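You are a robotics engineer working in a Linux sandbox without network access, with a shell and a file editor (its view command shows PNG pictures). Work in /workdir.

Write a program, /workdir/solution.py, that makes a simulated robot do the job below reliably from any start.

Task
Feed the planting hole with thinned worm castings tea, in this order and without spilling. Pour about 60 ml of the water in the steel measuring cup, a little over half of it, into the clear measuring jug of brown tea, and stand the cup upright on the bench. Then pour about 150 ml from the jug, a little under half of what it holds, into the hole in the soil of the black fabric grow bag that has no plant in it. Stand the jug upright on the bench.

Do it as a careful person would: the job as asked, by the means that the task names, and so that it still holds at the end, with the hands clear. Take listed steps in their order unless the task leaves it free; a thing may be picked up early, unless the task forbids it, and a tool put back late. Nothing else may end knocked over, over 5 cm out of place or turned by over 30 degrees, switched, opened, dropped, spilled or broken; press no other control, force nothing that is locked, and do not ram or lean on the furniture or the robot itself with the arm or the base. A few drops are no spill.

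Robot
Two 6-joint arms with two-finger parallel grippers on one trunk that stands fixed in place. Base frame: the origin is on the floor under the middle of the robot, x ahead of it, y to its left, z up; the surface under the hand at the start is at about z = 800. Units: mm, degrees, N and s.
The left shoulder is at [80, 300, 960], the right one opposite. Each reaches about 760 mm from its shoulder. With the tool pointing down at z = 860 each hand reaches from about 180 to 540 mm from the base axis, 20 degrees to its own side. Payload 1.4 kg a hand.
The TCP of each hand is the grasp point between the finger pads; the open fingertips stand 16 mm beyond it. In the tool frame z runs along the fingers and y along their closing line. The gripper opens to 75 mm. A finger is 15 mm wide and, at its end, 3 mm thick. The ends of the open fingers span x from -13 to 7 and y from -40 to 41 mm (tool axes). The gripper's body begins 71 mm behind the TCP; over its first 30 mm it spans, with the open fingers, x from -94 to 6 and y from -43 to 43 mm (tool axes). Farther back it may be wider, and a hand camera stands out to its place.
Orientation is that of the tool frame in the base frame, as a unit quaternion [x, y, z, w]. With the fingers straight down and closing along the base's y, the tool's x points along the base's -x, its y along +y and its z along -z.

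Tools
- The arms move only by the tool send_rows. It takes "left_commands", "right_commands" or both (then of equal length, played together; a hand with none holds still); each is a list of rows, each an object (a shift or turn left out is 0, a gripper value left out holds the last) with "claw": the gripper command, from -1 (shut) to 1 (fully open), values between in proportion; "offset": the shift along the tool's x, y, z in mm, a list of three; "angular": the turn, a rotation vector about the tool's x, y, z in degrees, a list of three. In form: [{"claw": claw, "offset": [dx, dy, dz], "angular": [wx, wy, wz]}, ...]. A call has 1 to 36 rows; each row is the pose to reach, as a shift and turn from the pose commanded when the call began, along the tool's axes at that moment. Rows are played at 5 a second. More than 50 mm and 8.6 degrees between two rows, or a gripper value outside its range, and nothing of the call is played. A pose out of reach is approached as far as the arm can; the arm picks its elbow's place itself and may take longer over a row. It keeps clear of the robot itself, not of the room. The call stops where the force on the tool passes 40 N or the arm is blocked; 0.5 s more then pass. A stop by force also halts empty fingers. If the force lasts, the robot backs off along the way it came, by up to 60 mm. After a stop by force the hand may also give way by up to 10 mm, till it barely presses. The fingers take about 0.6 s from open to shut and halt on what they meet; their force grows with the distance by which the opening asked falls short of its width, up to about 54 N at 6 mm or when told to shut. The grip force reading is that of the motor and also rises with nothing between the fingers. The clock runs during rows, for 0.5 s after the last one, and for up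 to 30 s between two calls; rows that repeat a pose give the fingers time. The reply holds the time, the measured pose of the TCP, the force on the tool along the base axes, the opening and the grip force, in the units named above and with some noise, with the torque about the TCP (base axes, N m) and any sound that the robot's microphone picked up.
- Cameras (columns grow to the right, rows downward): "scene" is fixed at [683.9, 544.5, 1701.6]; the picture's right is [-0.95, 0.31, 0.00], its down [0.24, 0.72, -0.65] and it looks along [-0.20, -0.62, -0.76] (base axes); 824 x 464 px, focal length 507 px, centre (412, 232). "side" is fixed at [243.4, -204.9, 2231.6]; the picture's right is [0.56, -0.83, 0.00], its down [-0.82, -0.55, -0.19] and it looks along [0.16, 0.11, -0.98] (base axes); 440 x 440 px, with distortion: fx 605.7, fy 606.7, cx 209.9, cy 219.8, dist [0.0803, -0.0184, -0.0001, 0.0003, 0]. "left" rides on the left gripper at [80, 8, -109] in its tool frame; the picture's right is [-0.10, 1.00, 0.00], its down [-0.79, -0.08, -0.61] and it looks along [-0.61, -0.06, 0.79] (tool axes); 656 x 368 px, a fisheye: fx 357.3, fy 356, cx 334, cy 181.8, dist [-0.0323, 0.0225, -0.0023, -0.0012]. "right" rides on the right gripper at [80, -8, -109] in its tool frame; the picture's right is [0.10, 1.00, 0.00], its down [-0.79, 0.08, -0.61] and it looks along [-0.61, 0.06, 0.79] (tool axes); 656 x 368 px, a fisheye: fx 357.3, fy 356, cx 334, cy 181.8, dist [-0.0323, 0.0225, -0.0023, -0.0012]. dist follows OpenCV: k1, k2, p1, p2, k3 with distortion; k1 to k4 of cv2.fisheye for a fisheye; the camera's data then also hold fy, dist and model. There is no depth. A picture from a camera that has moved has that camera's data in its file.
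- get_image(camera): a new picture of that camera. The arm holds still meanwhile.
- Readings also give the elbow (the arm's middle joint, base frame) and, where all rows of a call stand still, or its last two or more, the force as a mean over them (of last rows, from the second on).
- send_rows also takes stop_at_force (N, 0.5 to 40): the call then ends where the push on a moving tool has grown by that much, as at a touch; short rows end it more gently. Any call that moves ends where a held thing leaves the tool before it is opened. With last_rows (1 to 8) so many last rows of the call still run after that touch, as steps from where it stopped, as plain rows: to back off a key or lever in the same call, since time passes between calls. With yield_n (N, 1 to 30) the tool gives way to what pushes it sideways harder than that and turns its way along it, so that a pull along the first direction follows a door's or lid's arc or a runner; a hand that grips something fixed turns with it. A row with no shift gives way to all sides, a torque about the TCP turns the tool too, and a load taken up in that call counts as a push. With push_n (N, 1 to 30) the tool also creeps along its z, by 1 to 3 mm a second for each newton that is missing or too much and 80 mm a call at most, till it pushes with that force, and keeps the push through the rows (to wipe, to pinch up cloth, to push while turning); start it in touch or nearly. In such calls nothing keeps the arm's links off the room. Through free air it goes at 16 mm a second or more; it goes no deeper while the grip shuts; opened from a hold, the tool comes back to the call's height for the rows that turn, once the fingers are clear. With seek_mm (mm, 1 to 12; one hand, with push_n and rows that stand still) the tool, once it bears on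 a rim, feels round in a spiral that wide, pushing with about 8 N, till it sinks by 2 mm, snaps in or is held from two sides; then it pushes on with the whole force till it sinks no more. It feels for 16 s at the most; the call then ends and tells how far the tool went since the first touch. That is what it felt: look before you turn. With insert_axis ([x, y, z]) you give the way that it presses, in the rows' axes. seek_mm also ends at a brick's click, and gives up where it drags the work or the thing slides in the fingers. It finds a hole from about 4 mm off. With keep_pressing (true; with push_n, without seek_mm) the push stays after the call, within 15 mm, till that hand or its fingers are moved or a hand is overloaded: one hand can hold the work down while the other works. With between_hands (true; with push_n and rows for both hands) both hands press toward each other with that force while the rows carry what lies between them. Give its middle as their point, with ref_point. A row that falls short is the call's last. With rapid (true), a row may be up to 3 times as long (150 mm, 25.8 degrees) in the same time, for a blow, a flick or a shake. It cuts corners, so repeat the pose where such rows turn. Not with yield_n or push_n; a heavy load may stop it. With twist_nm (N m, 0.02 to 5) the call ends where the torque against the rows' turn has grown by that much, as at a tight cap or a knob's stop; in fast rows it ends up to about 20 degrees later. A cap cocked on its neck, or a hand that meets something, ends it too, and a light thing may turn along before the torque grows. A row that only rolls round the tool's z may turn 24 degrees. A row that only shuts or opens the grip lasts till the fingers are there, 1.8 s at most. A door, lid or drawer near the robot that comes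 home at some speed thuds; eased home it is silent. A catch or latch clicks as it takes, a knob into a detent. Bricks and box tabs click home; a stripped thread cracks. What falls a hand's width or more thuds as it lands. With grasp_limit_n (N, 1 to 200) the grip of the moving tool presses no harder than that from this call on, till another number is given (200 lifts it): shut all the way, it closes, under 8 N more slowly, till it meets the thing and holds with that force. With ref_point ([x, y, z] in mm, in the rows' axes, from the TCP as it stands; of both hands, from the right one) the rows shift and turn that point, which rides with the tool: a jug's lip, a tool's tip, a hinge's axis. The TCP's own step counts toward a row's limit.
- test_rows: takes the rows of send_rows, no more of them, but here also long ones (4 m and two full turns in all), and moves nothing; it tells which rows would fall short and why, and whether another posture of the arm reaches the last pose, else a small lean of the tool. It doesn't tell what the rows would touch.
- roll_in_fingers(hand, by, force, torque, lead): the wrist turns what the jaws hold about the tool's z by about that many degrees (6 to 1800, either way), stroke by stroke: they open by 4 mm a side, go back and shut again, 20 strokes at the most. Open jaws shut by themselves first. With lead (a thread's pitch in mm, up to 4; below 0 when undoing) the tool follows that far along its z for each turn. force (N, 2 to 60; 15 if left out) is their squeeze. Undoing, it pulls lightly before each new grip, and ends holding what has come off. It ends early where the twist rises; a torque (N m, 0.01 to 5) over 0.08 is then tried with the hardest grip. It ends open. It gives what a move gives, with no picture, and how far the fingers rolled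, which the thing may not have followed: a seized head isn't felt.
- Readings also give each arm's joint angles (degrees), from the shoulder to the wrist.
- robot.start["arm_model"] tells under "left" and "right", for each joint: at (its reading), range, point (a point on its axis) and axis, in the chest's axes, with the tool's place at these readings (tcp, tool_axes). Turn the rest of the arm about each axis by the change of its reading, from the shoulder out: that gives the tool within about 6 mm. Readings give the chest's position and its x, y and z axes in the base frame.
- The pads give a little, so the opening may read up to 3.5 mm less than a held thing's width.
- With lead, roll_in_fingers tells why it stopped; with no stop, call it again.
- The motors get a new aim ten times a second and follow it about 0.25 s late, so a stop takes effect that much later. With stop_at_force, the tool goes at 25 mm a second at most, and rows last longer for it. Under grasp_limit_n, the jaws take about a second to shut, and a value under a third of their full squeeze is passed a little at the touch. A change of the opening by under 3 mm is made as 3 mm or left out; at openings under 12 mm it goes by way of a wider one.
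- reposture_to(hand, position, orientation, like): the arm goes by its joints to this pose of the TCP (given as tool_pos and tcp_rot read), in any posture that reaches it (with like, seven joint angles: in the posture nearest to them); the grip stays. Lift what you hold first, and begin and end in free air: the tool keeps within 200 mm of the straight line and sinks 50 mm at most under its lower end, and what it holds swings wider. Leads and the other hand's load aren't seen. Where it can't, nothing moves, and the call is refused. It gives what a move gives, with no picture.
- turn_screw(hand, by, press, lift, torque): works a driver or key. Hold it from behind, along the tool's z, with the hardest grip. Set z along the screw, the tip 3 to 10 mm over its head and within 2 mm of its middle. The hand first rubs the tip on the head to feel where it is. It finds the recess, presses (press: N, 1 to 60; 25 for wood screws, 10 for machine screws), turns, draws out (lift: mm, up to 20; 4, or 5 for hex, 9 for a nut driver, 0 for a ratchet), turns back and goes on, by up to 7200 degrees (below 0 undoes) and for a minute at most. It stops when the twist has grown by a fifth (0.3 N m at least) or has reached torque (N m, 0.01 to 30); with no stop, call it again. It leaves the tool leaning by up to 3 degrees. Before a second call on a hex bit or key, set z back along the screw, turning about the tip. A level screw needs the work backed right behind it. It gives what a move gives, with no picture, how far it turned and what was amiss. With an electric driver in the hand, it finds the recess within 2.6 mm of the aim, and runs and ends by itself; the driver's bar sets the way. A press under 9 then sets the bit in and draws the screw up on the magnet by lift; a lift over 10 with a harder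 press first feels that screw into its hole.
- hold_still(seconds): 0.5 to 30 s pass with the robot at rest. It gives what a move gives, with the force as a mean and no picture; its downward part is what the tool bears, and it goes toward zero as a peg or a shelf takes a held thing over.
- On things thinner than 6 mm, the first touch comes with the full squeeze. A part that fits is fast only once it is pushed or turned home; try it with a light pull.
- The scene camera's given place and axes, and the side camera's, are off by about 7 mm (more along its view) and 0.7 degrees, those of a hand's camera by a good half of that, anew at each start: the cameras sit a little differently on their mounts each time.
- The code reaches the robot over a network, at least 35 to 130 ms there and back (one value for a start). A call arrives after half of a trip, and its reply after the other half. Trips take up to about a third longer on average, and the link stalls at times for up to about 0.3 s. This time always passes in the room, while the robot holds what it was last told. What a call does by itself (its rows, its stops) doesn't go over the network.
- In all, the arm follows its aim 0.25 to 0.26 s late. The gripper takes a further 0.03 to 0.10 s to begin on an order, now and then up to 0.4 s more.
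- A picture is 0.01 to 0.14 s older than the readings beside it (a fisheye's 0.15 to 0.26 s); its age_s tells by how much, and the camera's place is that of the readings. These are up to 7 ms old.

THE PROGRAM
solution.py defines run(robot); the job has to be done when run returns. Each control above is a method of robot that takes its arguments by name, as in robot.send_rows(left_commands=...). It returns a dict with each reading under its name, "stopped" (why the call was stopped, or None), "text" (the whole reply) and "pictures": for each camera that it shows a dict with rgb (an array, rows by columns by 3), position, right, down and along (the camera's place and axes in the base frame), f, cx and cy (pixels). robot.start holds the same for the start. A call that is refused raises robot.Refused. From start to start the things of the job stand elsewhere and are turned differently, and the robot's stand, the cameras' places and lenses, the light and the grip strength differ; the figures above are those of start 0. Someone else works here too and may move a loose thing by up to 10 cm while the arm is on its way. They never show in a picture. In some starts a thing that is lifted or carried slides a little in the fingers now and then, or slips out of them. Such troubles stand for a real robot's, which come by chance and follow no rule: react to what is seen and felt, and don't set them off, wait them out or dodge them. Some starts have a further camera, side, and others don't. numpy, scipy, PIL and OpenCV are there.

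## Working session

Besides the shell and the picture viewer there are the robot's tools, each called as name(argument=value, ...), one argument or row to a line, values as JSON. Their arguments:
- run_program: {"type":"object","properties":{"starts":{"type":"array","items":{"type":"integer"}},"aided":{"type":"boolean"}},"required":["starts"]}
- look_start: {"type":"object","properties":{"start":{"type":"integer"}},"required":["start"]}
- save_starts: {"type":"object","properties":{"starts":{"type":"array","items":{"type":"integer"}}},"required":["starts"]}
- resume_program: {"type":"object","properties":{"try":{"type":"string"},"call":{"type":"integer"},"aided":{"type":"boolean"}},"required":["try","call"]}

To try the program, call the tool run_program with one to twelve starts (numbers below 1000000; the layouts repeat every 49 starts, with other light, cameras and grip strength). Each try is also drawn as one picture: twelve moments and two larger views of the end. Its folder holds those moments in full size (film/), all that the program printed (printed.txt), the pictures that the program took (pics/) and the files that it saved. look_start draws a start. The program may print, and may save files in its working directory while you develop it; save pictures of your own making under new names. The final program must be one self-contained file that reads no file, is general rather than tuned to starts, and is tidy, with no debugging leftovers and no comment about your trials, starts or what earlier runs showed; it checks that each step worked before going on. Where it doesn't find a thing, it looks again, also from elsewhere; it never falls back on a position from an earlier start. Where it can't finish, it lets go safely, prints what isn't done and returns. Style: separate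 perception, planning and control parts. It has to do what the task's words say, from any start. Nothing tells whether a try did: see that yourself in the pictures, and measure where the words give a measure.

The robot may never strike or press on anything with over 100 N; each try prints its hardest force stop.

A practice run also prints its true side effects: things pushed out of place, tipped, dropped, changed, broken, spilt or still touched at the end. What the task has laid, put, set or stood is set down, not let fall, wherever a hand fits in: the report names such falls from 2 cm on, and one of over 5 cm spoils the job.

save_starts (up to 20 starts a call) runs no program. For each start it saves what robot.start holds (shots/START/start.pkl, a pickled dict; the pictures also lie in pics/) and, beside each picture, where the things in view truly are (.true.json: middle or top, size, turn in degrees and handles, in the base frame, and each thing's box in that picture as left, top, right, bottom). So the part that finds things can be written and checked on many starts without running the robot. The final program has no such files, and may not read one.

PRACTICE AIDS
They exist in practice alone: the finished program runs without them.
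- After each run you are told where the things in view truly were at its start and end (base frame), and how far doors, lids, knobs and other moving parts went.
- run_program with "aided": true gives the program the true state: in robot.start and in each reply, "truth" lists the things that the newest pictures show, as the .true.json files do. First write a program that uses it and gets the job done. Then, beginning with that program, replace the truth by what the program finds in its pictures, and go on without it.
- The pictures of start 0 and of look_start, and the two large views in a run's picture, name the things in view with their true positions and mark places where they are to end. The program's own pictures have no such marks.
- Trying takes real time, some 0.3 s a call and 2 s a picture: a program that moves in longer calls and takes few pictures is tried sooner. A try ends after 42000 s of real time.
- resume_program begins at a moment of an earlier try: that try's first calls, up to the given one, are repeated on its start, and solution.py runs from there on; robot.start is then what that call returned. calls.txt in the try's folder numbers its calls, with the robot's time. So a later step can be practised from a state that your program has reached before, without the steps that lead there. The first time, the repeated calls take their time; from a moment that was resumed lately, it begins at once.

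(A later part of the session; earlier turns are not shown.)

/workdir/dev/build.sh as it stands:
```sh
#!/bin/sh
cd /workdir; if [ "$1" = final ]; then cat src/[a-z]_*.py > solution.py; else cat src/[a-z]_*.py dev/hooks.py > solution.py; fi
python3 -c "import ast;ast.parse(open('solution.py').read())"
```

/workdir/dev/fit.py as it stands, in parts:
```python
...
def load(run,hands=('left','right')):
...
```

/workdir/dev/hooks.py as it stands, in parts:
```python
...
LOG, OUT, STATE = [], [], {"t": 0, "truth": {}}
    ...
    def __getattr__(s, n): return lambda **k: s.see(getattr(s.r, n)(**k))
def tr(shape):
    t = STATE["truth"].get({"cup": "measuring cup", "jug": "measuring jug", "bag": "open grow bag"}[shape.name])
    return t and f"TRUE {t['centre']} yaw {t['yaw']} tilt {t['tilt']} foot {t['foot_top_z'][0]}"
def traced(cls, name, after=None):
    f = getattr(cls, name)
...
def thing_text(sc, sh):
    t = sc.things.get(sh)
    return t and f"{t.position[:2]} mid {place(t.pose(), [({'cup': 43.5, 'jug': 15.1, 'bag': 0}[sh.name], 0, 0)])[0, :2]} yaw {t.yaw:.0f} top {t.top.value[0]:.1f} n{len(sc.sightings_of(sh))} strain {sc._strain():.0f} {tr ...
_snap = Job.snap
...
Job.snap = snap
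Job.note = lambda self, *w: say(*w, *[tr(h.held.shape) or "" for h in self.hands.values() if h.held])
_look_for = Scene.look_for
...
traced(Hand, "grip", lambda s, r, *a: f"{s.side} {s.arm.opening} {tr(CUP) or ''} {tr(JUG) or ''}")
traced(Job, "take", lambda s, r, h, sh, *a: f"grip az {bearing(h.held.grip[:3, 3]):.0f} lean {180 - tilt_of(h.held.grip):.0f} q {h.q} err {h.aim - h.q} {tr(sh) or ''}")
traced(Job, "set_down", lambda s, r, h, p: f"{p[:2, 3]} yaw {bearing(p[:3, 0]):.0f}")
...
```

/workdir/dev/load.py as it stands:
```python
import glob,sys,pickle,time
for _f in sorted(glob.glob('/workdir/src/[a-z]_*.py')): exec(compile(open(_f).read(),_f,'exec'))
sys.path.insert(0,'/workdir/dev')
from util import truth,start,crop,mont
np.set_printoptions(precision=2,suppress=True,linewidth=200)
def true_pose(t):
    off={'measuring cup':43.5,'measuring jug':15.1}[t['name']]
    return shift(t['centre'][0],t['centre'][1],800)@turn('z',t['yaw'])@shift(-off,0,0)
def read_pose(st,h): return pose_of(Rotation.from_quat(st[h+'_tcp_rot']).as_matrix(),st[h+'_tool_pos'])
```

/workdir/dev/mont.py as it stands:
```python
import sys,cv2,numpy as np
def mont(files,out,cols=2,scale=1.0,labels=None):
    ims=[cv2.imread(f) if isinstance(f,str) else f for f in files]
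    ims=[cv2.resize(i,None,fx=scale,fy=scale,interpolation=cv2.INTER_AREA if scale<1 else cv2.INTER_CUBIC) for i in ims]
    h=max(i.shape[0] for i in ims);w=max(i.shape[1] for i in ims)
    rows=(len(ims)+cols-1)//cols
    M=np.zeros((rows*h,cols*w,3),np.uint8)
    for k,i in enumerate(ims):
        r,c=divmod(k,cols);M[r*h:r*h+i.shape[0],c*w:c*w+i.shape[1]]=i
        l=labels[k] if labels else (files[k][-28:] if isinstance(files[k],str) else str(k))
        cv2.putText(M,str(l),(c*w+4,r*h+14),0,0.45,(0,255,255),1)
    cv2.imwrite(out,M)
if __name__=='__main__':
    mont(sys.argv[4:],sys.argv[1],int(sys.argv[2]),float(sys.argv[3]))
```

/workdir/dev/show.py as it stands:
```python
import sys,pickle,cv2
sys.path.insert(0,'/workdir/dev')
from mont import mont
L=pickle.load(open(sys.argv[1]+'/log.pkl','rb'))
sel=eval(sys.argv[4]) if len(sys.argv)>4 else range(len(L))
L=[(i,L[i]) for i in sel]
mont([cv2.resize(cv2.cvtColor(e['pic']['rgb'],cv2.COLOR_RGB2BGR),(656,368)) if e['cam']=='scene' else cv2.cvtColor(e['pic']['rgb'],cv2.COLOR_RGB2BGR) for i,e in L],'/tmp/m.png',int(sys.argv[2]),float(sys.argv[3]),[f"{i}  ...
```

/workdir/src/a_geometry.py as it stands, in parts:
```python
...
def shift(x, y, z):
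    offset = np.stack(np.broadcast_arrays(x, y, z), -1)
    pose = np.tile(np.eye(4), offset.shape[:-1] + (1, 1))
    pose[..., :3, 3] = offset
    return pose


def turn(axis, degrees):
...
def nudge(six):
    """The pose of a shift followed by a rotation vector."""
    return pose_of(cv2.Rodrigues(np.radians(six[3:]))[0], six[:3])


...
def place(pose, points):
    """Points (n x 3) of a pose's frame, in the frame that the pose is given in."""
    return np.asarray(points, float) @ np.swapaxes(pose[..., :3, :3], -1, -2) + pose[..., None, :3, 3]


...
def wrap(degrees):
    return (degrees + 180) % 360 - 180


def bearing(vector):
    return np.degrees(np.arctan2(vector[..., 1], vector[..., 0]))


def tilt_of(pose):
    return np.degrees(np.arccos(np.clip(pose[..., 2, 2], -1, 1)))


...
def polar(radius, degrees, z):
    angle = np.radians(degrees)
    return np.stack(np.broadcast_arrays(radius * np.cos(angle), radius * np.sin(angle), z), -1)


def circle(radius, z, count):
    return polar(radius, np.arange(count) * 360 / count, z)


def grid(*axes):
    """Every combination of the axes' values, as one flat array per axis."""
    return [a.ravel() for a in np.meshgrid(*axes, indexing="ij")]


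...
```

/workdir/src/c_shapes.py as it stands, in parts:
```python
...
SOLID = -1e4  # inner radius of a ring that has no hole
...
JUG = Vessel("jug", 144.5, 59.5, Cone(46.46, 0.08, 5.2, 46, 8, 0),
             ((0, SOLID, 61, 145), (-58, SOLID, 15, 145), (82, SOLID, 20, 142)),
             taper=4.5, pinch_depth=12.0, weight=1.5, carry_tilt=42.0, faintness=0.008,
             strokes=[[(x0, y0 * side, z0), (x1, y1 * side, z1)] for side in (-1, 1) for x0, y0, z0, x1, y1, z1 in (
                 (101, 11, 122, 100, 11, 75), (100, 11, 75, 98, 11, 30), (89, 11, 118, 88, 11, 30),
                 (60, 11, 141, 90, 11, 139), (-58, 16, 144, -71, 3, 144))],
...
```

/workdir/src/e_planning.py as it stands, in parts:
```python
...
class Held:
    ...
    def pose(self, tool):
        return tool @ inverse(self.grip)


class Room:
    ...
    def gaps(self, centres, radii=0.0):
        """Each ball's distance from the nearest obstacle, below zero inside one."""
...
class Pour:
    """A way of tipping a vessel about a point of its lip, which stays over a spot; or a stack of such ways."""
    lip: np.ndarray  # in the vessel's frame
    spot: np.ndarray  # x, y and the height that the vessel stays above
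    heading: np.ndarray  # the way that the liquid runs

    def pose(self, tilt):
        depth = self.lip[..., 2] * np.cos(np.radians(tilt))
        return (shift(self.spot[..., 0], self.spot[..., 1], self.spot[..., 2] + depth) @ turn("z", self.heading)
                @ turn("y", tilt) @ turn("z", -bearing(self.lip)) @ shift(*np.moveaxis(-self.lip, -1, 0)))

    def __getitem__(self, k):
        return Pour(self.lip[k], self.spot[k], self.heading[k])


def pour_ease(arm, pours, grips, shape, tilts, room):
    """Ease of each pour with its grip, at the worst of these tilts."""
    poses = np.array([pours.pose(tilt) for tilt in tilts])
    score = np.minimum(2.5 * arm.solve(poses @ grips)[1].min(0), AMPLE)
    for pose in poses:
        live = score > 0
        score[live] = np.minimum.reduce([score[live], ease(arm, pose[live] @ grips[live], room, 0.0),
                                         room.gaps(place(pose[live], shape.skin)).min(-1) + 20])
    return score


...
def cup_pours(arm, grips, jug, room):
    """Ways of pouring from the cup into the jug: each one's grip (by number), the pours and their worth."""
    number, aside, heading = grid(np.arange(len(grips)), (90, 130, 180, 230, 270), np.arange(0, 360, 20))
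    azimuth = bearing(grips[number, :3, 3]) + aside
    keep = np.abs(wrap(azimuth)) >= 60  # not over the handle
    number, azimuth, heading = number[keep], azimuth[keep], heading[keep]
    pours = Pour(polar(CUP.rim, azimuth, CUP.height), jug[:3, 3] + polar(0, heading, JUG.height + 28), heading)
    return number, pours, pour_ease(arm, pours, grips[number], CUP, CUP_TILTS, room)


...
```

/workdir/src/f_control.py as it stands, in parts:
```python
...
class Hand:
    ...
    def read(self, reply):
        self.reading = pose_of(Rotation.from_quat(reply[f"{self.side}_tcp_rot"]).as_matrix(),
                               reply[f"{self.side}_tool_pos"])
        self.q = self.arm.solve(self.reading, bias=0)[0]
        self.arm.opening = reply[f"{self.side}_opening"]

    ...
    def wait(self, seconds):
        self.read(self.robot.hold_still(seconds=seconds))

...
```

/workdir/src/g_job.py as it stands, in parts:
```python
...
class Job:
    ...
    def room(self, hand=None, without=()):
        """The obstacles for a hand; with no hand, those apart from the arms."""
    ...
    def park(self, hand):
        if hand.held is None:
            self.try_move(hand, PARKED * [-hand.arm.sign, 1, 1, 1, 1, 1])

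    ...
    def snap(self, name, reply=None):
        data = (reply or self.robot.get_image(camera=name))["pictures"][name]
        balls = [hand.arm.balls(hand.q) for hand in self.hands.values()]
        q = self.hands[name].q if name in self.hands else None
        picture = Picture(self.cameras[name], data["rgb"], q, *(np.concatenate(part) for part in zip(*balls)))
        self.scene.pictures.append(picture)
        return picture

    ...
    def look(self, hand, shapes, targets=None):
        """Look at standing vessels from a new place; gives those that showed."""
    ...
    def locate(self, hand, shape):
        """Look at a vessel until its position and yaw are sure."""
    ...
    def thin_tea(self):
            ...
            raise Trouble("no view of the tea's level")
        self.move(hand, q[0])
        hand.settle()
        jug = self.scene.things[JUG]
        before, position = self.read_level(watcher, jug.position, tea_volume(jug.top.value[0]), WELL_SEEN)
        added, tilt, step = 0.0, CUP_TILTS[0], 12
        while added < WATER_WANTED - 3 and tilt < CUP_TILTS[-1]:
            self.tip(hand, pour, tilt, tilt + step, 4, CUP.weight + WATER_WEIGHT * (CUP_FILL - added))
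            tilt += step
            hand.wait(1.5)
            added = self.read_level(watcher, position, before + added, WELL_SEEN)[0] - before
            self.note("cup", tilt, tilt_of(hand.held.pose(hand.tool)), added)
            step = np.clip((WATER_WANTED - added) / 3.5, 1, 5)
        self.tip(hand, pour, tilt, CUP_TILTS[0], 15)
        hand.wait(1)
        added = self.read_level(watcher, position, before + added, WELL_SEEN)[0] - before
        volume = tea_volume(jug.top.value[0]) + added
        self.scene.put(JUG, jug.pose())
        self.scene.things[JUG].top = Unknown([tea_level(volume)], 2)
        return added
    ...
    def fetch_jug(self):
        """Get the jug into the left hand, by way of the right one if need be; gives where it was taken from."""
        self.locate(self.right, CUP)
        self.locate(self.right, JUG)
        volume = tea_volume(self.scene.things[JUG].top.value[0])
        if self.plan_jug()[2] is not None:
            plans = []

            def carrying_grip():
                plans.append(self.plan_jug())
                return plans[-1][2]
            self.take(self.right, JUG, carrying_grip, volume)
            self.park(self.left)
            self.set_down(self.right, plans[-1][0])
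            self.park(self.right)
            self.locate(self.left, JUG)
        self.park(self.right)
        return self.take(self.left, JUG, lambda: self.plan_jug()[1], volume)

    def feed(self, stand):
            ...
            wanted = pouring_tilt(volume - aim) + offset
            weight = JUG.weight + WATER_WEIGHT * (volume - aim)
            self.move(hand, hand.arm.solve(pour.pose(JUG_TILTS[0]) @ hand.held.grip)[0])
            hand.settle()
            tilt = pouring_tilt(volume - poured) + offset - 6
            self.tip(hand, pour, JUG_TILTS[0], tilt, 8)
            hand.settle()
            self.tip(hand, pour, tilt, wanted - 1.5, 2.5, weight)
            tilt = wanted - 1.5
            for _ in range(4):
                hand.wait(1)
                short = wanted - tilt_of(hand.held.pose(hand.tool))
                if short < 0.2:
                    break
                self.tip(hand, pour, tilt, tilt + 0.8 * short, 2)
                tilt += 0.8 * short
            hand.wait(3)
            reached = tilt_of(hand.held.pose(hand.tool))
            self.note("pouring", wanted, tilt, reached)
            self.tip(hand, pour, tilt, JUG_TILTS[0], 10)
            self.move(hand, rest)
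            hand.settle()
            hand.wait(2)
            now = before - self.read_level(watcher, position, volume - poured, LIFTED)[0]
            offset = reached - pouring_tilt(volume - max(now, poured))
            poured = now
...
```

View /tmp/m.png

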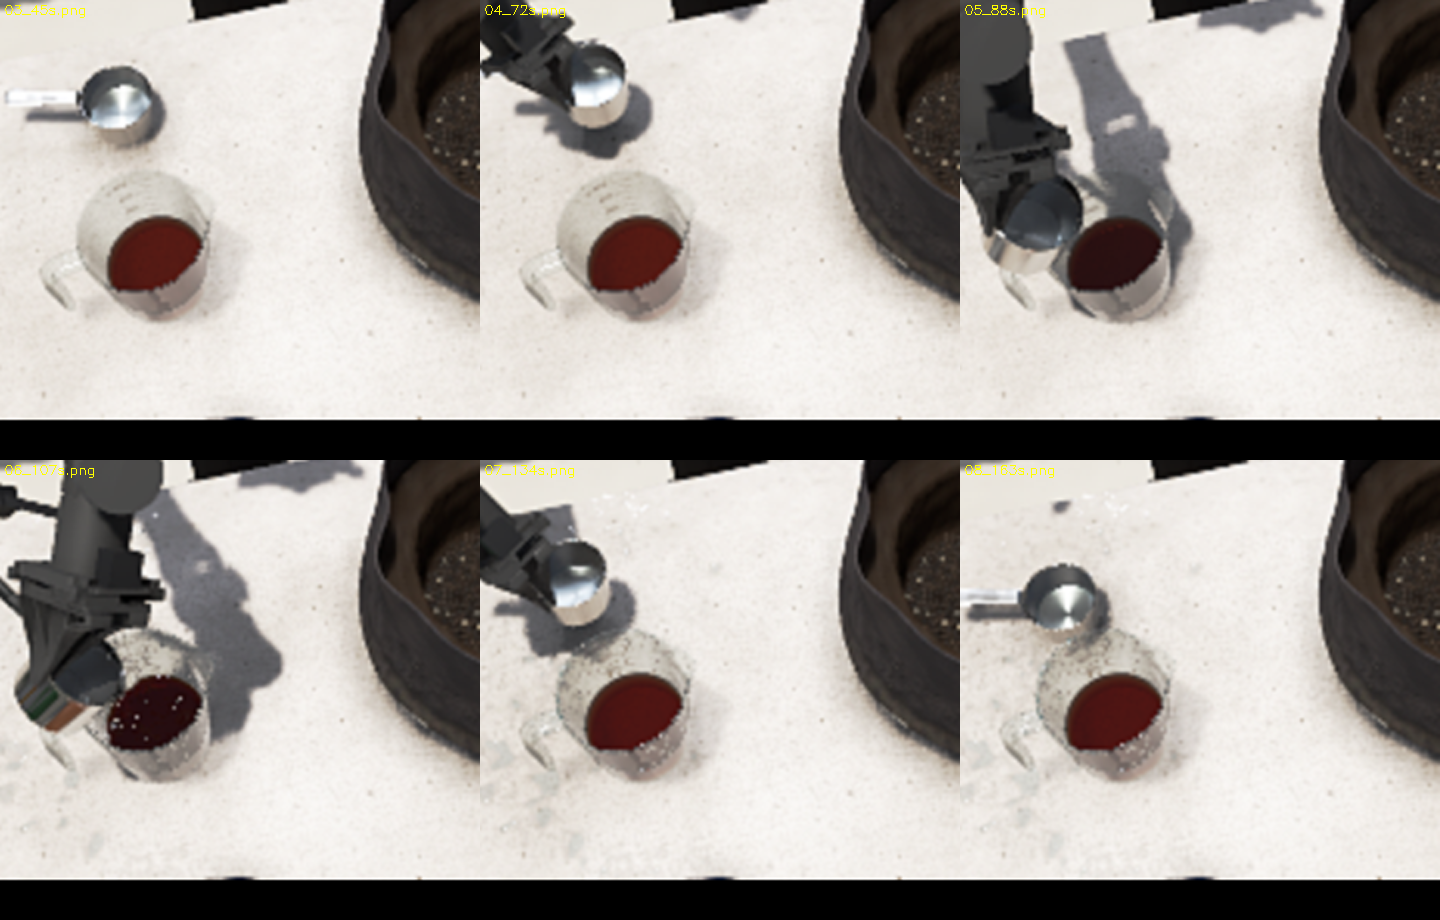

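```bash
cd /workdir; python3 dev/show.py runs/011_start20 2 1 "[9,12,13,14,15,17]"
```

```text
(no output)
```

View /tmp/m.png

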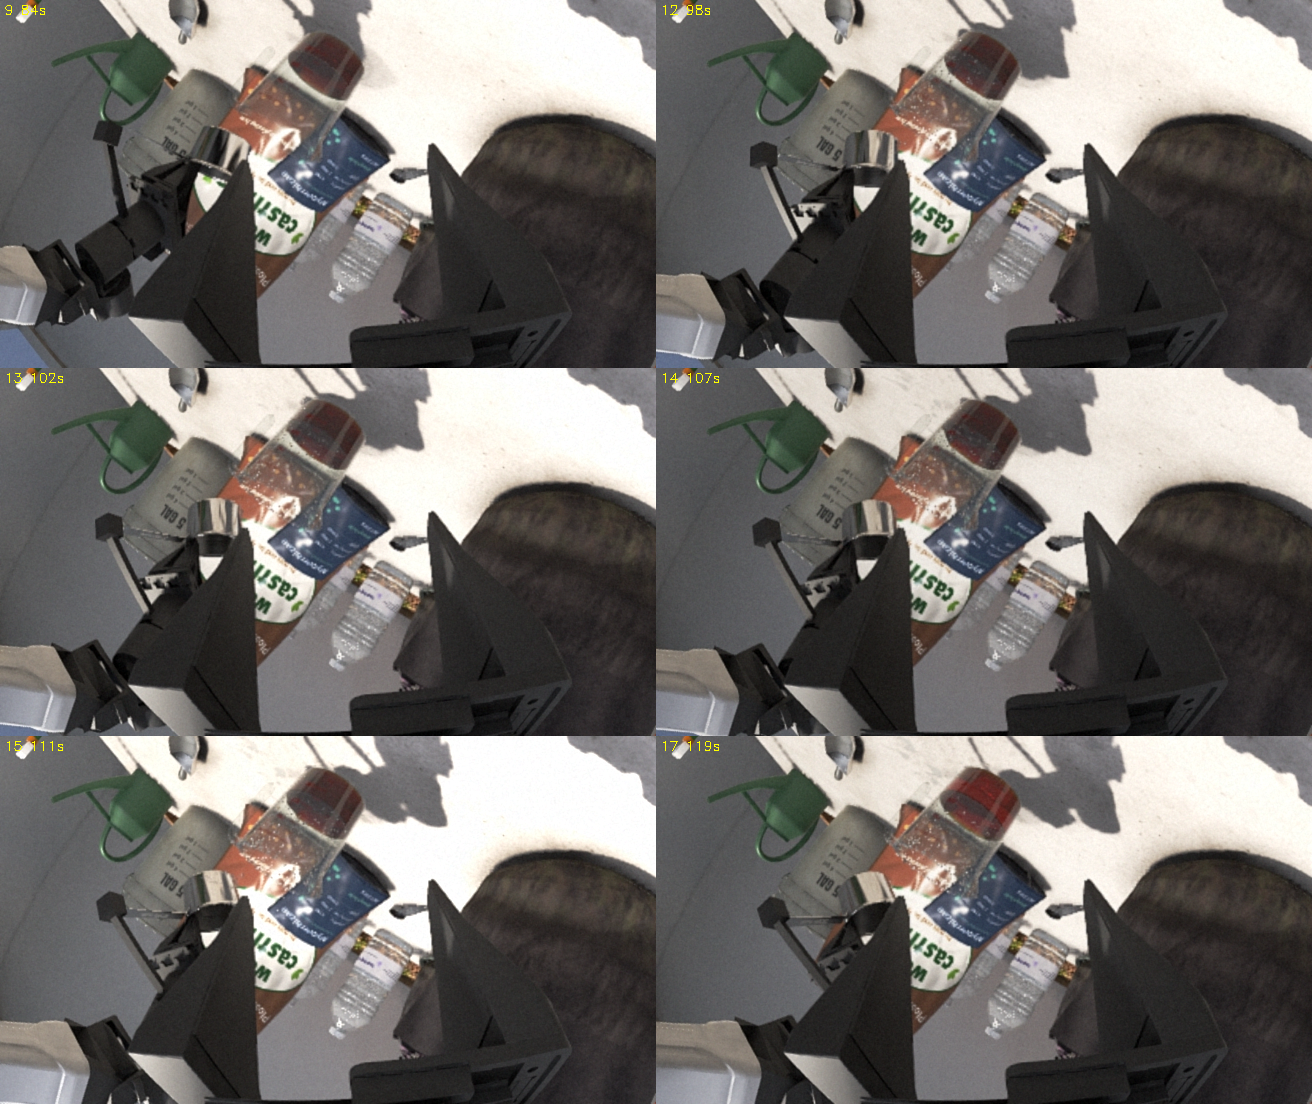

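```bash
cd /workdir; cat > dev/zoom.py <<'E'
import sys,pickle,cv2,numpy as np
sys.path.insert(0,'/workdir/dev')
from mont import mont
# RUN cx cy half rot scale cols sel
L=pickle.load(open(sys.argv[1]+'/log.pkl','rb'));cx,cy,h,rot,sc=map(float,sys.argv[2:7]);sel=eval(sys.argv[8])
ims=[]
for i in sel:
    M=cv2.getRotationMatrix2D((cx,cy),rot,sc);M[:,2]+=np.array([h*sc-cx,h*sc-cy])
    ims.append(cv2.warpAffine(cv2.cvtColor(L[i]['pic']['rgb'],cv2.COLOR_RGB2BGR),M,(int(2*h*sc),int(2*h*sc)),flags=cv2.INTER_CUBIC))
mont(ims,'/tmp/m.png',int(sys.argv[7]),1,[f"{i} {L[i]['tag']}" for i in sel])
E
python3 dev/zoom.py runs/011_start20 275 110 100 -145 2.4 3 "[11,12,13,14,15,17]"
```

```text
(no output)
```

View /tmp/m.png

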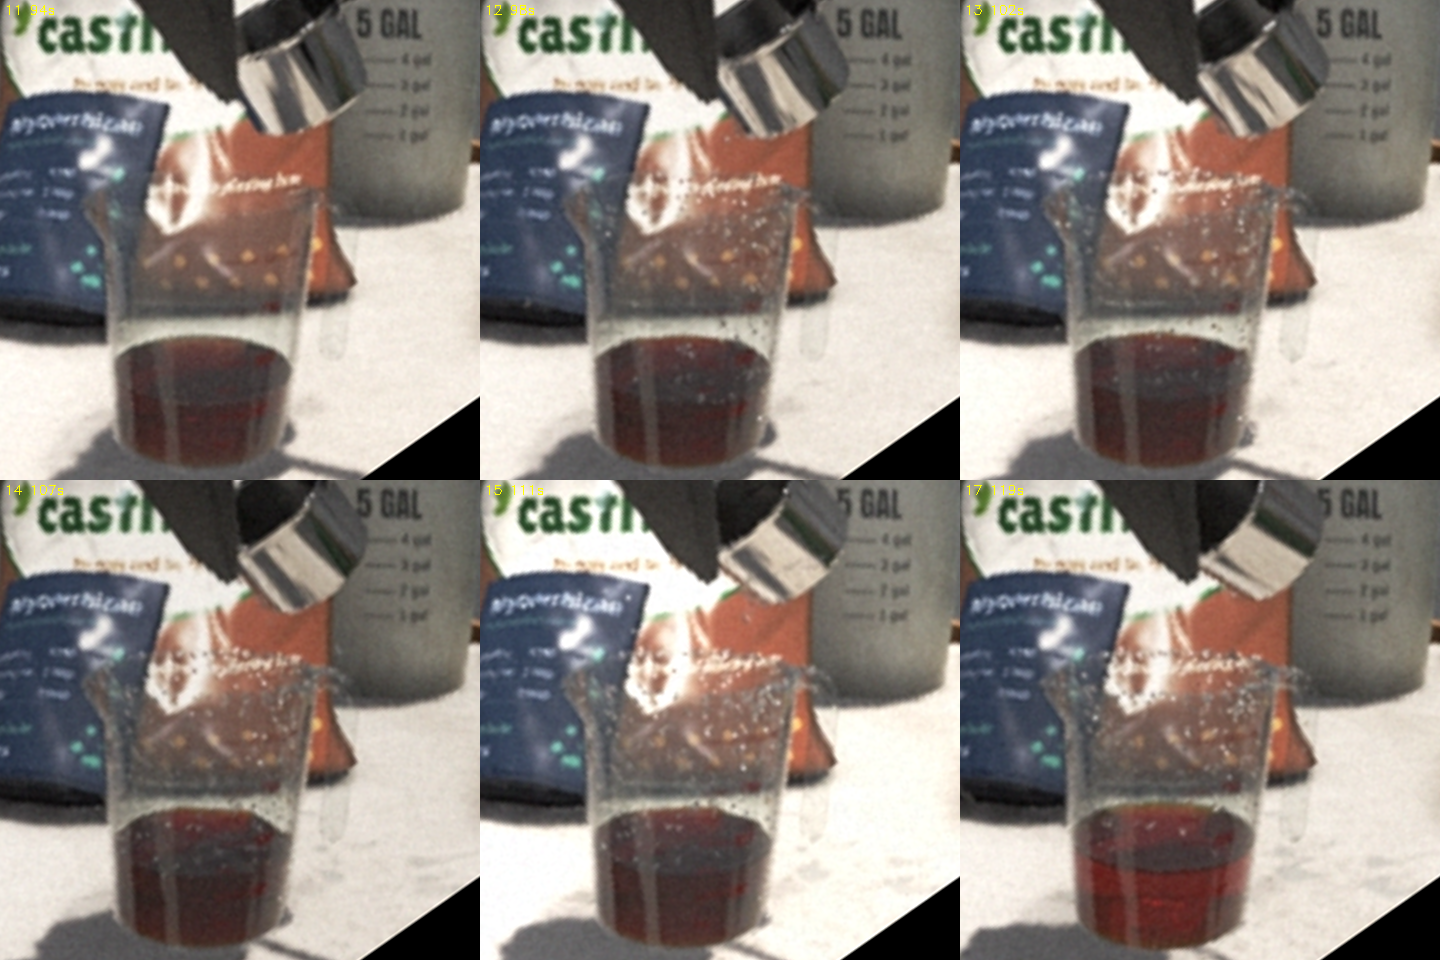

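```bash
cd /workdir; python3 - <<'E'
exec(open('dev/data.py').read())
L=pickle.load(open('runs/011_start20/log.pkl','rb'))
for i in (8,13): 
    for k,v in L[i]['truth'].items():
        if 'measuring' in k: print(i,v)
print(L[13]['q'])
E
```

```text
8 {'name': 'measuring cup', 'centre': [381.0, -229.0, 875.0], 'size': [165.0, 78.0, 52.0], 'yaw': -107.0, 'tilt': 3, 'foot_top_z': [846.0, 904.0], 'handles': [[366.0, -275.0, 900.0]]}
8 {'name': 'measuring jug', 'centre': [590.0, -189.0, 872.0], 'size': [173.0, 120.0, 145.0], 'yaw': -80.0, 'tilt': 0, 'foot_top_z': [800.0, 945.0], 'handles': [[604.0, -269.0, 880.0]]}
13 {'name': 'measuring cup', 'centre': [565.0, -252.0, 1031.0], 'size': [165.0, 78.0, 52.0], 'yaw': -140.0, 'tilt': 42, 'foot_top_z': [958.0, 1105.0], 'handles': [[528.0, -265.0, 1069.0]]}
13 {'name': 'measuring jug', 'centre': [590.0, -189.0, 872.0], 'size': [173.0, 120.0, 145.0], 'yaw': -80.0, 'tilt': 0, 'foot_top_z': [800.0, 945.0], 'handles': [[604.0, -269.0, 880.0]]}
13 {'name': 'measuring spoon', 'centre': [860.0, 6.0, 804.0], 'size': [122.0, 39.0, 19.0], 'yaw': -25.0, 'tilt': 10, 'foot_top_z': [784.0, 825.0]}
{'left': array([-54.75,  -5.76, 117.02,  20.84, -13.92, -64.23]), 'right': array([ 16.54,  31.21,  63.81,  37.94,  30.14, -20.91])}
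```

```bash
cd /workdir; cat >> dev/hooks.py <<'E'
E
python3 - <<'E'
import re
s=open('/workdir/dev/hooks.py').read()
s=s.replace('''def tr(shape):
    t = STATE["truth"].get({"cup": "measuring cup", "jug": "measuring jug", "bag": "open grow bag"}[shape.name])
    return t and f"TRUE {t['centre']} yaw {t['yaw']} tilt {t['tilt']} foot {t['foot_top_z'][0]}"
''','''def true_frame(t):
    from scipy.optimize import least_squares
    if "bag" in t["name"]: return shift(t["centre"][0], t["centre"][1], 800)
    mid, handle = {"measuring cup": ((43.5, 0, 26), (91.5, 0, 51)), "measuring jug": ((15.1, 0, 72.3), (96.3, 0, 80))}[t["name"]]
    size = np.array(t["size"]); corners = np.stack(grid(*[(-a / 2, a / 2) for a in size]), -1)
    def res(v):
        R = nudge(np.r_[0, 0, 0, v])
        return np.r_[R[:3, :3] @ np.subtract(handle, mid) - np.subtract(t["handles"][0], t["centre"]), wrap(bearing(R[:3, 0]) - t["yaw"]) * np.hypot(*R[:2, 0]), tilt_of(R) - t["tilt"],
                     0.5 * (np.ptp(place(R, corners)[:, 2]) - np.ptp(t["foot_top_z"]))]
    fits = sorted((least_squares(res, Rotation.from_matrix((turn("z", t["yaw"]) @ turn("z", a) @ turn("y", t["tilt"] + .1) @ turn("z", -a))[:3, :3]).as_rotvec(degrees=True)) for a in (45, 135, 225, 315)), key=lambda f: f.cost)
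    return nudge(np.r_[t["centre"], fits[0].x]) @ shift(*-np.array(mid))
def truth_of(shape): return STATE["truth"].get({"cup": "measuring cup", "jug": "measuring jug", "bag": "open grow bag"}[shape.name])
def tr(shape, believed=None):
    t = truth_of(shape)
    if not t: return ""
    P = true_frame(t)
    if believed is None: return f"TRUE {P[:3, 3]} yaw {t['yaw']} tilt {t['tilt']}"
    top = [(0, 0, shape.height)]
    return f"ERR(true-believed) top {(place(P, top) - place(believed, top))[0]} rot {Rotation.from_matrix(P[:3, :3] @ believed[:3, :3].T).as_rotvec(degrees=True)} tilt {t['tilt']}"
''')
s=s.replace('''*[tr(h.held.shape) or "" for h''','''*[tr(h.held.shape, h.held.pose(h.tool)) for h''')
s=s.replace('''mid {place(t.pose(), [({'cup': 43.5, 'jug': 15.1, 'bag': 0}[sh.name], 0, 0)])[0, :2]} ''','')
s=s.replace('''err {h.aim - h.q} {tr(sh) or ''}''','''{tr(sh, h.held.pose(h.tool))}''')
open('/workdir/dev/hooks.py','w').write(s)
E
python3 - <<'E'
exec(open('/workdir/dev/data.py').read())
s=open('/workdir/dev/hooks.py').read()
exec(s[s.index('def true_frame'):s.index('def truth_of')])
L=pickle.load(open('/workdir/runs/011_start20/log.pkl','rb'))
J=true_frame(L[9]['truth']['measuring jug']);print(J[:3,3])
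for i in (9,11,13,15,17):
    P=true_frame(L[i]['truth']['measuring cup'])
    r=place(P,circle(39,52,360));b=place(P,circle(37,0,360))
    print(i,tilt_of(P),bearing(P[:3,2]),r[r[:,2].argmin()]-J[:3,3],b[b[:,2].argmin()]-J[:3,3])
E
```

```text
[ 587.41 -174.23  799.68]
9 15.277866524138739 107.29219271101317 [ -7.88  -5.08 221.4 ] [ -3.24 -20.01 171.76]
11 31.706860856224584 102.90254701101709 [ -3.    -5.44 214.8 ] [  3.49 -33.73 171.61]
13 41.929427354623996 101.47077141503928 [ -1.17  -6.37 207.21] [  6.03 -41.88 169.86]
15 51.80323911394454 102.08775622709241 [ -1.65  -7.16 207.38] [  7.15 -48.33 176.8 ]
17 59.970513423092854 102.14189942411487 [ -0.5   -6.77 203.45] [  9.18 -51.77 179.15]
```

```bash
cd /workdir; python3 - <<'E'
def sub(f,a,b):
    s=open(f).read(); assert s.count(a)==1,(f,a,s.count(a)); open(f,'w').write(s.replace(a,b))
P='src/e_planning.py'
sub(P,'''    heading: np.ndarray  # the way that the liquid runs

    def pose(self, tilt):
        depth = self.lip[..., 2] * np.cos(np.radians(tilt))
''','''    heading: np.ndarray  # the way that the liquid runs
    dip: float = 0.0  # it begins this much higher, and comes down as it tips

    def pose(self, tilt):
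        depth = self.lip[..., 2] * np.cos(np.radians(tilt)) + np.interp(tilt, (12, 32), (self.dip, 0))
''')
sub(P,'return Pour(self.lip[k], self.spot[k], self.heading[k])','return Pour(self.lip[k], self.spot[k], self.heading[k], self.dip)')
sub(P,'''    keep = np.abs(wrap(azimuth)) >= 60  # not over the handle''','''    keep = np.abs(wrap(azimuth)) >= 85  # the handle stays up''')
sub(P,'''jug[:3, 3] + polar(0, heading, JUG.height + 28), heading)''','''jug[:3, 3] + polar(22, heading, JUG.height - 4), heading, 32.0)''')
sub(P,'''                                         room.gaps(place(pose[live], shape.skin)).min(-1) + 20])''','''                                         room.gaps(place(pose[live], shape.skin)).min(-1) + 25])''')
sub('src/c_shapes.py','''((0, SOLID, 61, 145), (-58''','''((0, 56, 61, 145), (0, SOLID, 58, 100), (-58''')
J='src/g_job.py'
sub(J,'''            tilt += step
            hand.wait(1.5)
''','''            tilt += step
            self.snap(watcher.side)
            hand.wait(1.5)
''')
sub(J,'''            self.locate(self.left, JUG)
        self.park(self.right)''','''            self.look(self.left, [JUG])
            self.look(self.left, [JUG])
        self.park(self.right)''')
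sub(J,'''            hand.wait(3)
            reached''','''            self.snap("scene"), self.snap("left")
            hand.wait(3)
            reached''')
sub(J,'''            tilt = wanted - 1.5
''','''            tilt = wanted - 1.5
            self.snap("scene"), self.snap("left")
''')
E
cat > dev/sub.py <<'E'
def sub(f,a,b):
    f={'a':'a_geometry','b':'b_robot','c':'c_shapes','d':'d_perception','e':'e_planning','f':'f_control','g':'g_job'}.get(f,f)
    f='/workdir/dev/hooks.py' if f=='h' else '/workdir/src/'+f+'.py'
    s=open(f).read(); assert s.count(a)==1,(f,a,s.count(a)); open(f,'w').write(s.replace(a,b))
E
sh dev/build.sh
```

```text
(no output)
```

run_program(
  starts=[20],
  aided=true,
)

```text
start 20: the program ran to its end; ended at 397 s after 187 calls; force stops 0; side effects: measuring jug is still touched; picture: runs/012_start20/film.png
truly, at the start (base frame, mm): measuring cup middle [382.0, -230.0, 826.0], turned -104.0 degrees; measuring jug middle [590.0, -189.0, 872.0], turned -80.0 degrees; potting bench top [810.0, -40.0, 800.0], turned -90.0 degrees; open grow bag middle [550.0, 221.0, 877.0], turned -90.0 degrees; grow bag rim middle [550.0, 220.0, 993.0]; potting scoop middle [685.0, -520.0, 821.0], turned -28.0 degrees; plant label middle [620.0, -665.0, 801.0], turned -75.0 degrees; mycorrhizae pouch middle [809.0, -122.0, 854.0], turned -121.0 degrees
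truly, at the end (base frame, mm): measuring cup middle [425.0, -255.0, 826.0], turned -102.0 degrees; measuring jug middle [499.0, -109.0, 919.0], turned -83.0 degrees; potting bench top [810.0, -40.0, 800.0], turned -90.0 degrees; open grow bag middle [550.0, 220.0, 877.0], turned -90.0 degrees; mycorrhizae pouch middle [809.0, -122.0, 854.0], turned -121.0 degrees; grow bag rim middle [550.0, 220.0, 993.0]; pouch top middle [869.0, -157.0, 927.0]; potting scoop middle [685.0, -520.0, 821.0], turned -28.0 degrees
added 65 ml of water to the tea
ll last):
  File "solution.py", line 1522, in run
    try: _run(Spy(robot))
         ~~~~^^^^^^^^^^^^
  File "solution.py", line 1442, in run
    Job(robot).do()
    ~~~~~~~~~~~~~^^
  File "solution.py", line 1435, in do
    print(f"poured {self.feed(stand):.0f} ml of tea into the hole")
                    ~~~~~~~~~^^^^^^^
  File "solution.py", line 1420, in feed
    now = before - self.read_level(watcher, position, volume - poured, LIFTED)[0]
          ~~~~~~~^~~~~~~~~~~~~~~~~~~~~~~~~~~~~~~~~~~~~~~~~~~~~~~~~~~~~~~~~~~~~~~~
TypeError: unsupported operand type(s) for -: 'float' and 'NoneType'
```

```bash
cd /workdir; grep -v "orient" runs/012_start20/trace.txt | sed -n '14,200p' | cut -c1-190 | head -80
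```

```text
  50.5   pic 7 right cup [ 395.2 -185.2] yaw -104 top 52.0 n4 strain 20 TRUE [ 392.3 -187.6  800.2] yaw -104.0 tilt 0
  66.6 grip  right 6.1 TRUE [ 394.3 -187.2  800.2] yaw -106.0 tilt 0 TRUE [ 587.4 -174.2  799.7] yaw -80.0 tilt 0 (0s)
  71.2 take right cup   grip az 50 lean 45 q [  4.9   0.2 131.8   8.4 -22.7 -19.7] ERR(true-believed) top [-2.1 -3.3 -0.2] rot [-0.1 -3.  -2.7] tilt 4 (0s)
  77.5   pic 8 left jug [ 588.3 -172.5] yaw -78 top 44.5 n6 strain 21 TRUE [ 587.4 -174.2  799.7] yaw -80.0 tilt 0
  92.6 gauge     pic 9 286.1 ml [ 583.6 -169.6  799.3    0.3    0.1] agree 0.87 vis 1.00 (0s)
  98.6 gauge     pic 11 284.6 ml [ 583.6 -169.8  799.4    0.4    0.1] agree 0.89 vis 1.00 (0s)
  98.6 cup 24 23.9 -1.5 ERR(true-believed) top [-2.5 -6.3 -3.2] rot [-2.5 -2.6 -0.8] tilt 27
 102.9 gauge     pic 13 279.7 ml [ 582.3 -168.8  800.5    0.3    0.3] agree 0.98 vis 1.00 (0s)
 102.9 cup 29.0 28.6 -6.4 ERR(true-believed) top [-2.4 -6.3 -3.3] rot [-2.8 -3.2 -0.6] tilt 32
 107.4 gauge     pic 15 285.3 ml [ 582.4 -169.   800.6    0.1    0.2] agree 0.96 vis 1.00 (0s)
 107.4 cup 34.0 33.9 -0.8 ERR(true-believed) top [-2.3 -6.9 -3.3] rot [-2.7 -2.6 -0.5] tilt 37
 111.8 gauge     pic 17 296.6 ml [ 582.  -168.5  800.9    0.3    0.2] agree 0.93 vis 1.00 (0s)
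 111.8 cup 39.0 38.9 10.5 ERR(true-believed) top [-1.8 -6.2 -2.7] rot [-2.5 -2.9 -0. ] tilt 42
 116.2 gauge     pic 19 313.4 ml [ 581.1 -167.4  801.6    0.6    0. ] agree 0.98 vis 1.00 (0s)
 116.2 cup 44.0 44.1 27.3 ERR(true-believed) top [-1.3 -7.  -2.9] rot [-2.3 -2.6 -0.5] tilt 47
 120.5 gauge     pic 21 329.4 ml [ 581.5 -168.2  801.1    0.4    0.3] agree 0.96 vis 1.00 (0s)
 120.5 cup 49.0 48.9 43.3 ERR(true-believed) top [-1.7 -6.9 -1.9] rot [-2.4 -3.3  0.2] tilt 52
 124.7 gauge     pic 23 355.8 ml [ 576.5 -163.9  803.4    0.3    0.3] agree 0.98 vis 1.00 (0s)
 124.7 cup 53.8 53.8 69.6 ERR(true-believed) top [-1.3 -6.9 -2.4] rot [-2.7 -2.7  0.5] tilt 57
 129.8 gauge     pic 24 350.8 ml [ 584.  -170.5  798.8    0.4    0.3] agree 0.90 vis 1.00 (0s)
 134.6 plan_jug [515.9 -90. ] yaw -80 carry True (0s)
 152.3 grip  right 41.8 TRUE [ 434.1 -212.4  800.2] yaw -102.0 tilt 0 TRUE [ 587.4 -174.2  799.7] yaw -80.0 tilt 0 (0s)
 154.1 set_down right  [ 435.4 -210. ] yaw -100 (0s)
 155.7 grip  right 74.5 TRUE [ 434.1 -212.4  800.2] yaw -102.0 tilt 0 TRUE [ 587.4 -174.2  799.7] yaw -80.0 tilt 0 (0s)
 162.8   pic 25 right cup [ 438.4 -210.1] yaw -99 top 52.0 n1 strain 22 TRUE [ 434.1 -212.4  800.2] yaw -102.0 tilt 0
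 166.8   pic 26 right cup [ 438.4 -213.9] yaw -99 top 52.0 n2 strain 25 TRUE [ 434.1 -212.4  800.2] yaw -102.0 tilt 0
 170.6   pic 27 right jug [ 596.4 -172.2] yaw -78 top 54.6 n1 strain 26 TRUE [ 587.4 -174.2  799.7] yaw -80.0 tilt 0
 173.4   pic 28 right jug [ 597.8 -172.7] yaw -78 top 54.9 n2 strain 28 TRUE [ 587.4 -174.2  799.7] yaw -80.0 tilt 0
 173.4 plan_jug [515.9 -90. ] yaw -80 carry True (0s)
 173.4 plan_jug [515.9 -90. ] yaw -80 carry True (0s)
 188.9 grip  right 41.5 TRUE [ 434.1 -212.4  800.2] yaw -102.0 tilt 0 TRUE [ 587.4 -174.2  799.7] yaw -80.0 tilt 0 (0s)
 194.5   pic 29 left jug [ 597.4 -180.3] yaw -82 top 53.8 n3 strain 28 TRUE [ 587.4 -174.2  799.7] yaw -80.0 tilt 0
 204.6 grip  right 4.6 TRUE [ 434.1 -212.4  800.2] yaw -102.0 tilt 0 TRUE [ 591.6 -177.5  801. ] yaw -85.0 tilt 1 (0s)
 209.2 take right jug   grip az -45 lean 33 q [11.7 37.6 56.1 61.5 21.  46.5] ERR(true-believed) top [-3.5 -0.   0.8] rot [ 1.6  1.6 -4.1] tilt 2 (1s)
 228.8 grip  right 42.3 TRUE [ 434.1 -212.4  800.2] yaw -102.0 tilt 0 TRUE [505.4 -93.1 799.7] yaw -84.0 tilt 0 (0s)
 230.7 set_down right  [515.9 -90. ] yaw -80 (0s)
 240.5   pic 30 left jug [505.8 -94.2] yaw -80 top 53.5 n1 strain 29 TRUE [505.4 -93.1 799.7] yaw -84.0 tilt 0
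 243.3   pic 31 left jug [505.5 -92.7] yaw -80 top 53.4 n2 strain 29 TRUE [505.4 -93.1 799.7] yaw -84.0 tilt 0
 245.1 plan_jug [505.5 -92.7] yaw -80 carry False (0s)
 251.4 grip  right 75.1 TRUE [ 434.1 -212.4  800.2] yaw -102.0 tilt 0 TRUE [505.4 -93.1 799.7] yaw -84.0 tilt 0 (0s)
 259.4 grip  left 42.0 TRUE [ 434.1 -212.4  800.2] yaw -102.0 tilt 0 TRUE [505.4 -93.1 799.7] yaw -84.0 tilt 0 (0s)
 265.7   pic 32 right jug [508.1 -88.2] yaw -80 top 53.1 n3 strain 31 TRUE [505.4 -93.1 799.7] yaw -84.0 tilt 0
 280.5 grip  left 6.1 TRUE [ 434.1 -212.4  800.2] yaw -102.0 tilt 0 TRUE [502.9 -93.7 800.8] yaw -82.0 tilt 0 (0s)
 285.1 take left jug   grip az -45 lean 45 q [-49.5  51.1  38.9  46.  -11.7  -6.9] ERR(true-believed) top [-11.3  -7.   -4.7] rot [-1.1 -1.  -2.1] tilt 2 (1s)
 293.4 gauge     pic 33 332.4 ml [ 499.7 -102.2  849.8   -0.    -0. ] agree 0.74 vis 1.00 (0s)
 293.4 jug 358.6 332.4 Pour(lip=array([-72.,   0., 144.]), spot=array([ 564.9,  202. , 1065. ]), heading=np.int64(135), dip=0.0) [ 40.7 -40.7 132.5] ERR(true-believed) top [-9.4 -6.9 -5.7] r
 324.5 pouring 56.9 58.9 56.8 ERR(true-believed) top [-5.3 -8.6  1.2] rot [ 4.4  0.  -1.7] tilt 54
 341.9 gauge     pic 38 329.1 ml [494.7 -98.9 845.6  -0.   -0. ] agree 0.63 vis 1.00 (0s)
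 341.9 poured 3.3 3.8 ERR(true-believed) top [-9.1 -6.8 -5.4] rot [-0.4  2.6 -1.4] tilt 3
 380.4 pouring 63.8 66.2 64.4 ERR(true-believed) top [-4.1 -8.7  0.8] rot [ 4.5  0.7 -1.9] tilt 61
 397.3 gauge     pic 43 MISS (0s)
 397.3 Traceback (most recent call last):
  File "solution.py", line 1522, in run
    try: _run(Spy(robot))
         ~~~~^^^^^^^^^^^^
  File "solution.py", line 1442, in run
    Job(robot).do()
    ~~~~~~~~~~~~~^^
  File "solution.py", line 1435, in do
    print(f"poured {self.feed(stand):.0f} ml of tea into the hole")
                    ~~~~~~~~~^^^^^^^
  File "solution.py", line 1420, in feed
    now = before - self.read_level(watcher, position, volume - poured, LIFTED)[0]
          ~~~~~~~^~~~~~~~~~~~~~~~~~~~~~~~~~~~~~~~~~~~~~~~~~~~~~~~~~~~~~~~~~~~~~~~
TypeError: unsupported operand type(s) for -: 'float' and 'NoneType'
```

View /workdir/runs/012_start20/film.png

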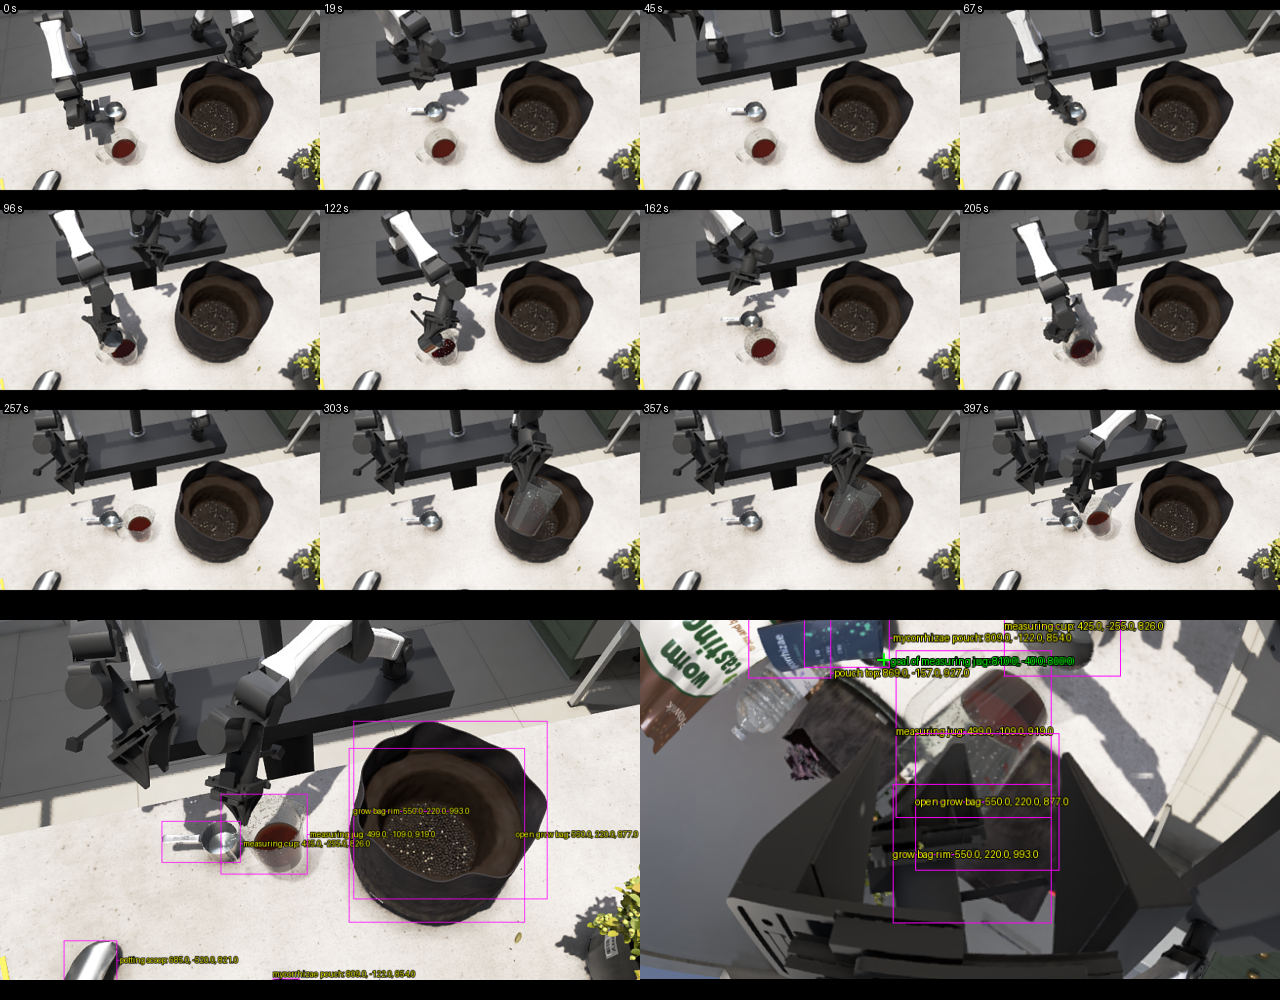

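```bash
cd /workdir; python3 dev/show.py runs/012_start20 2 1 "[33,43,37,40,42,41]"
```

```text
(no output)
```

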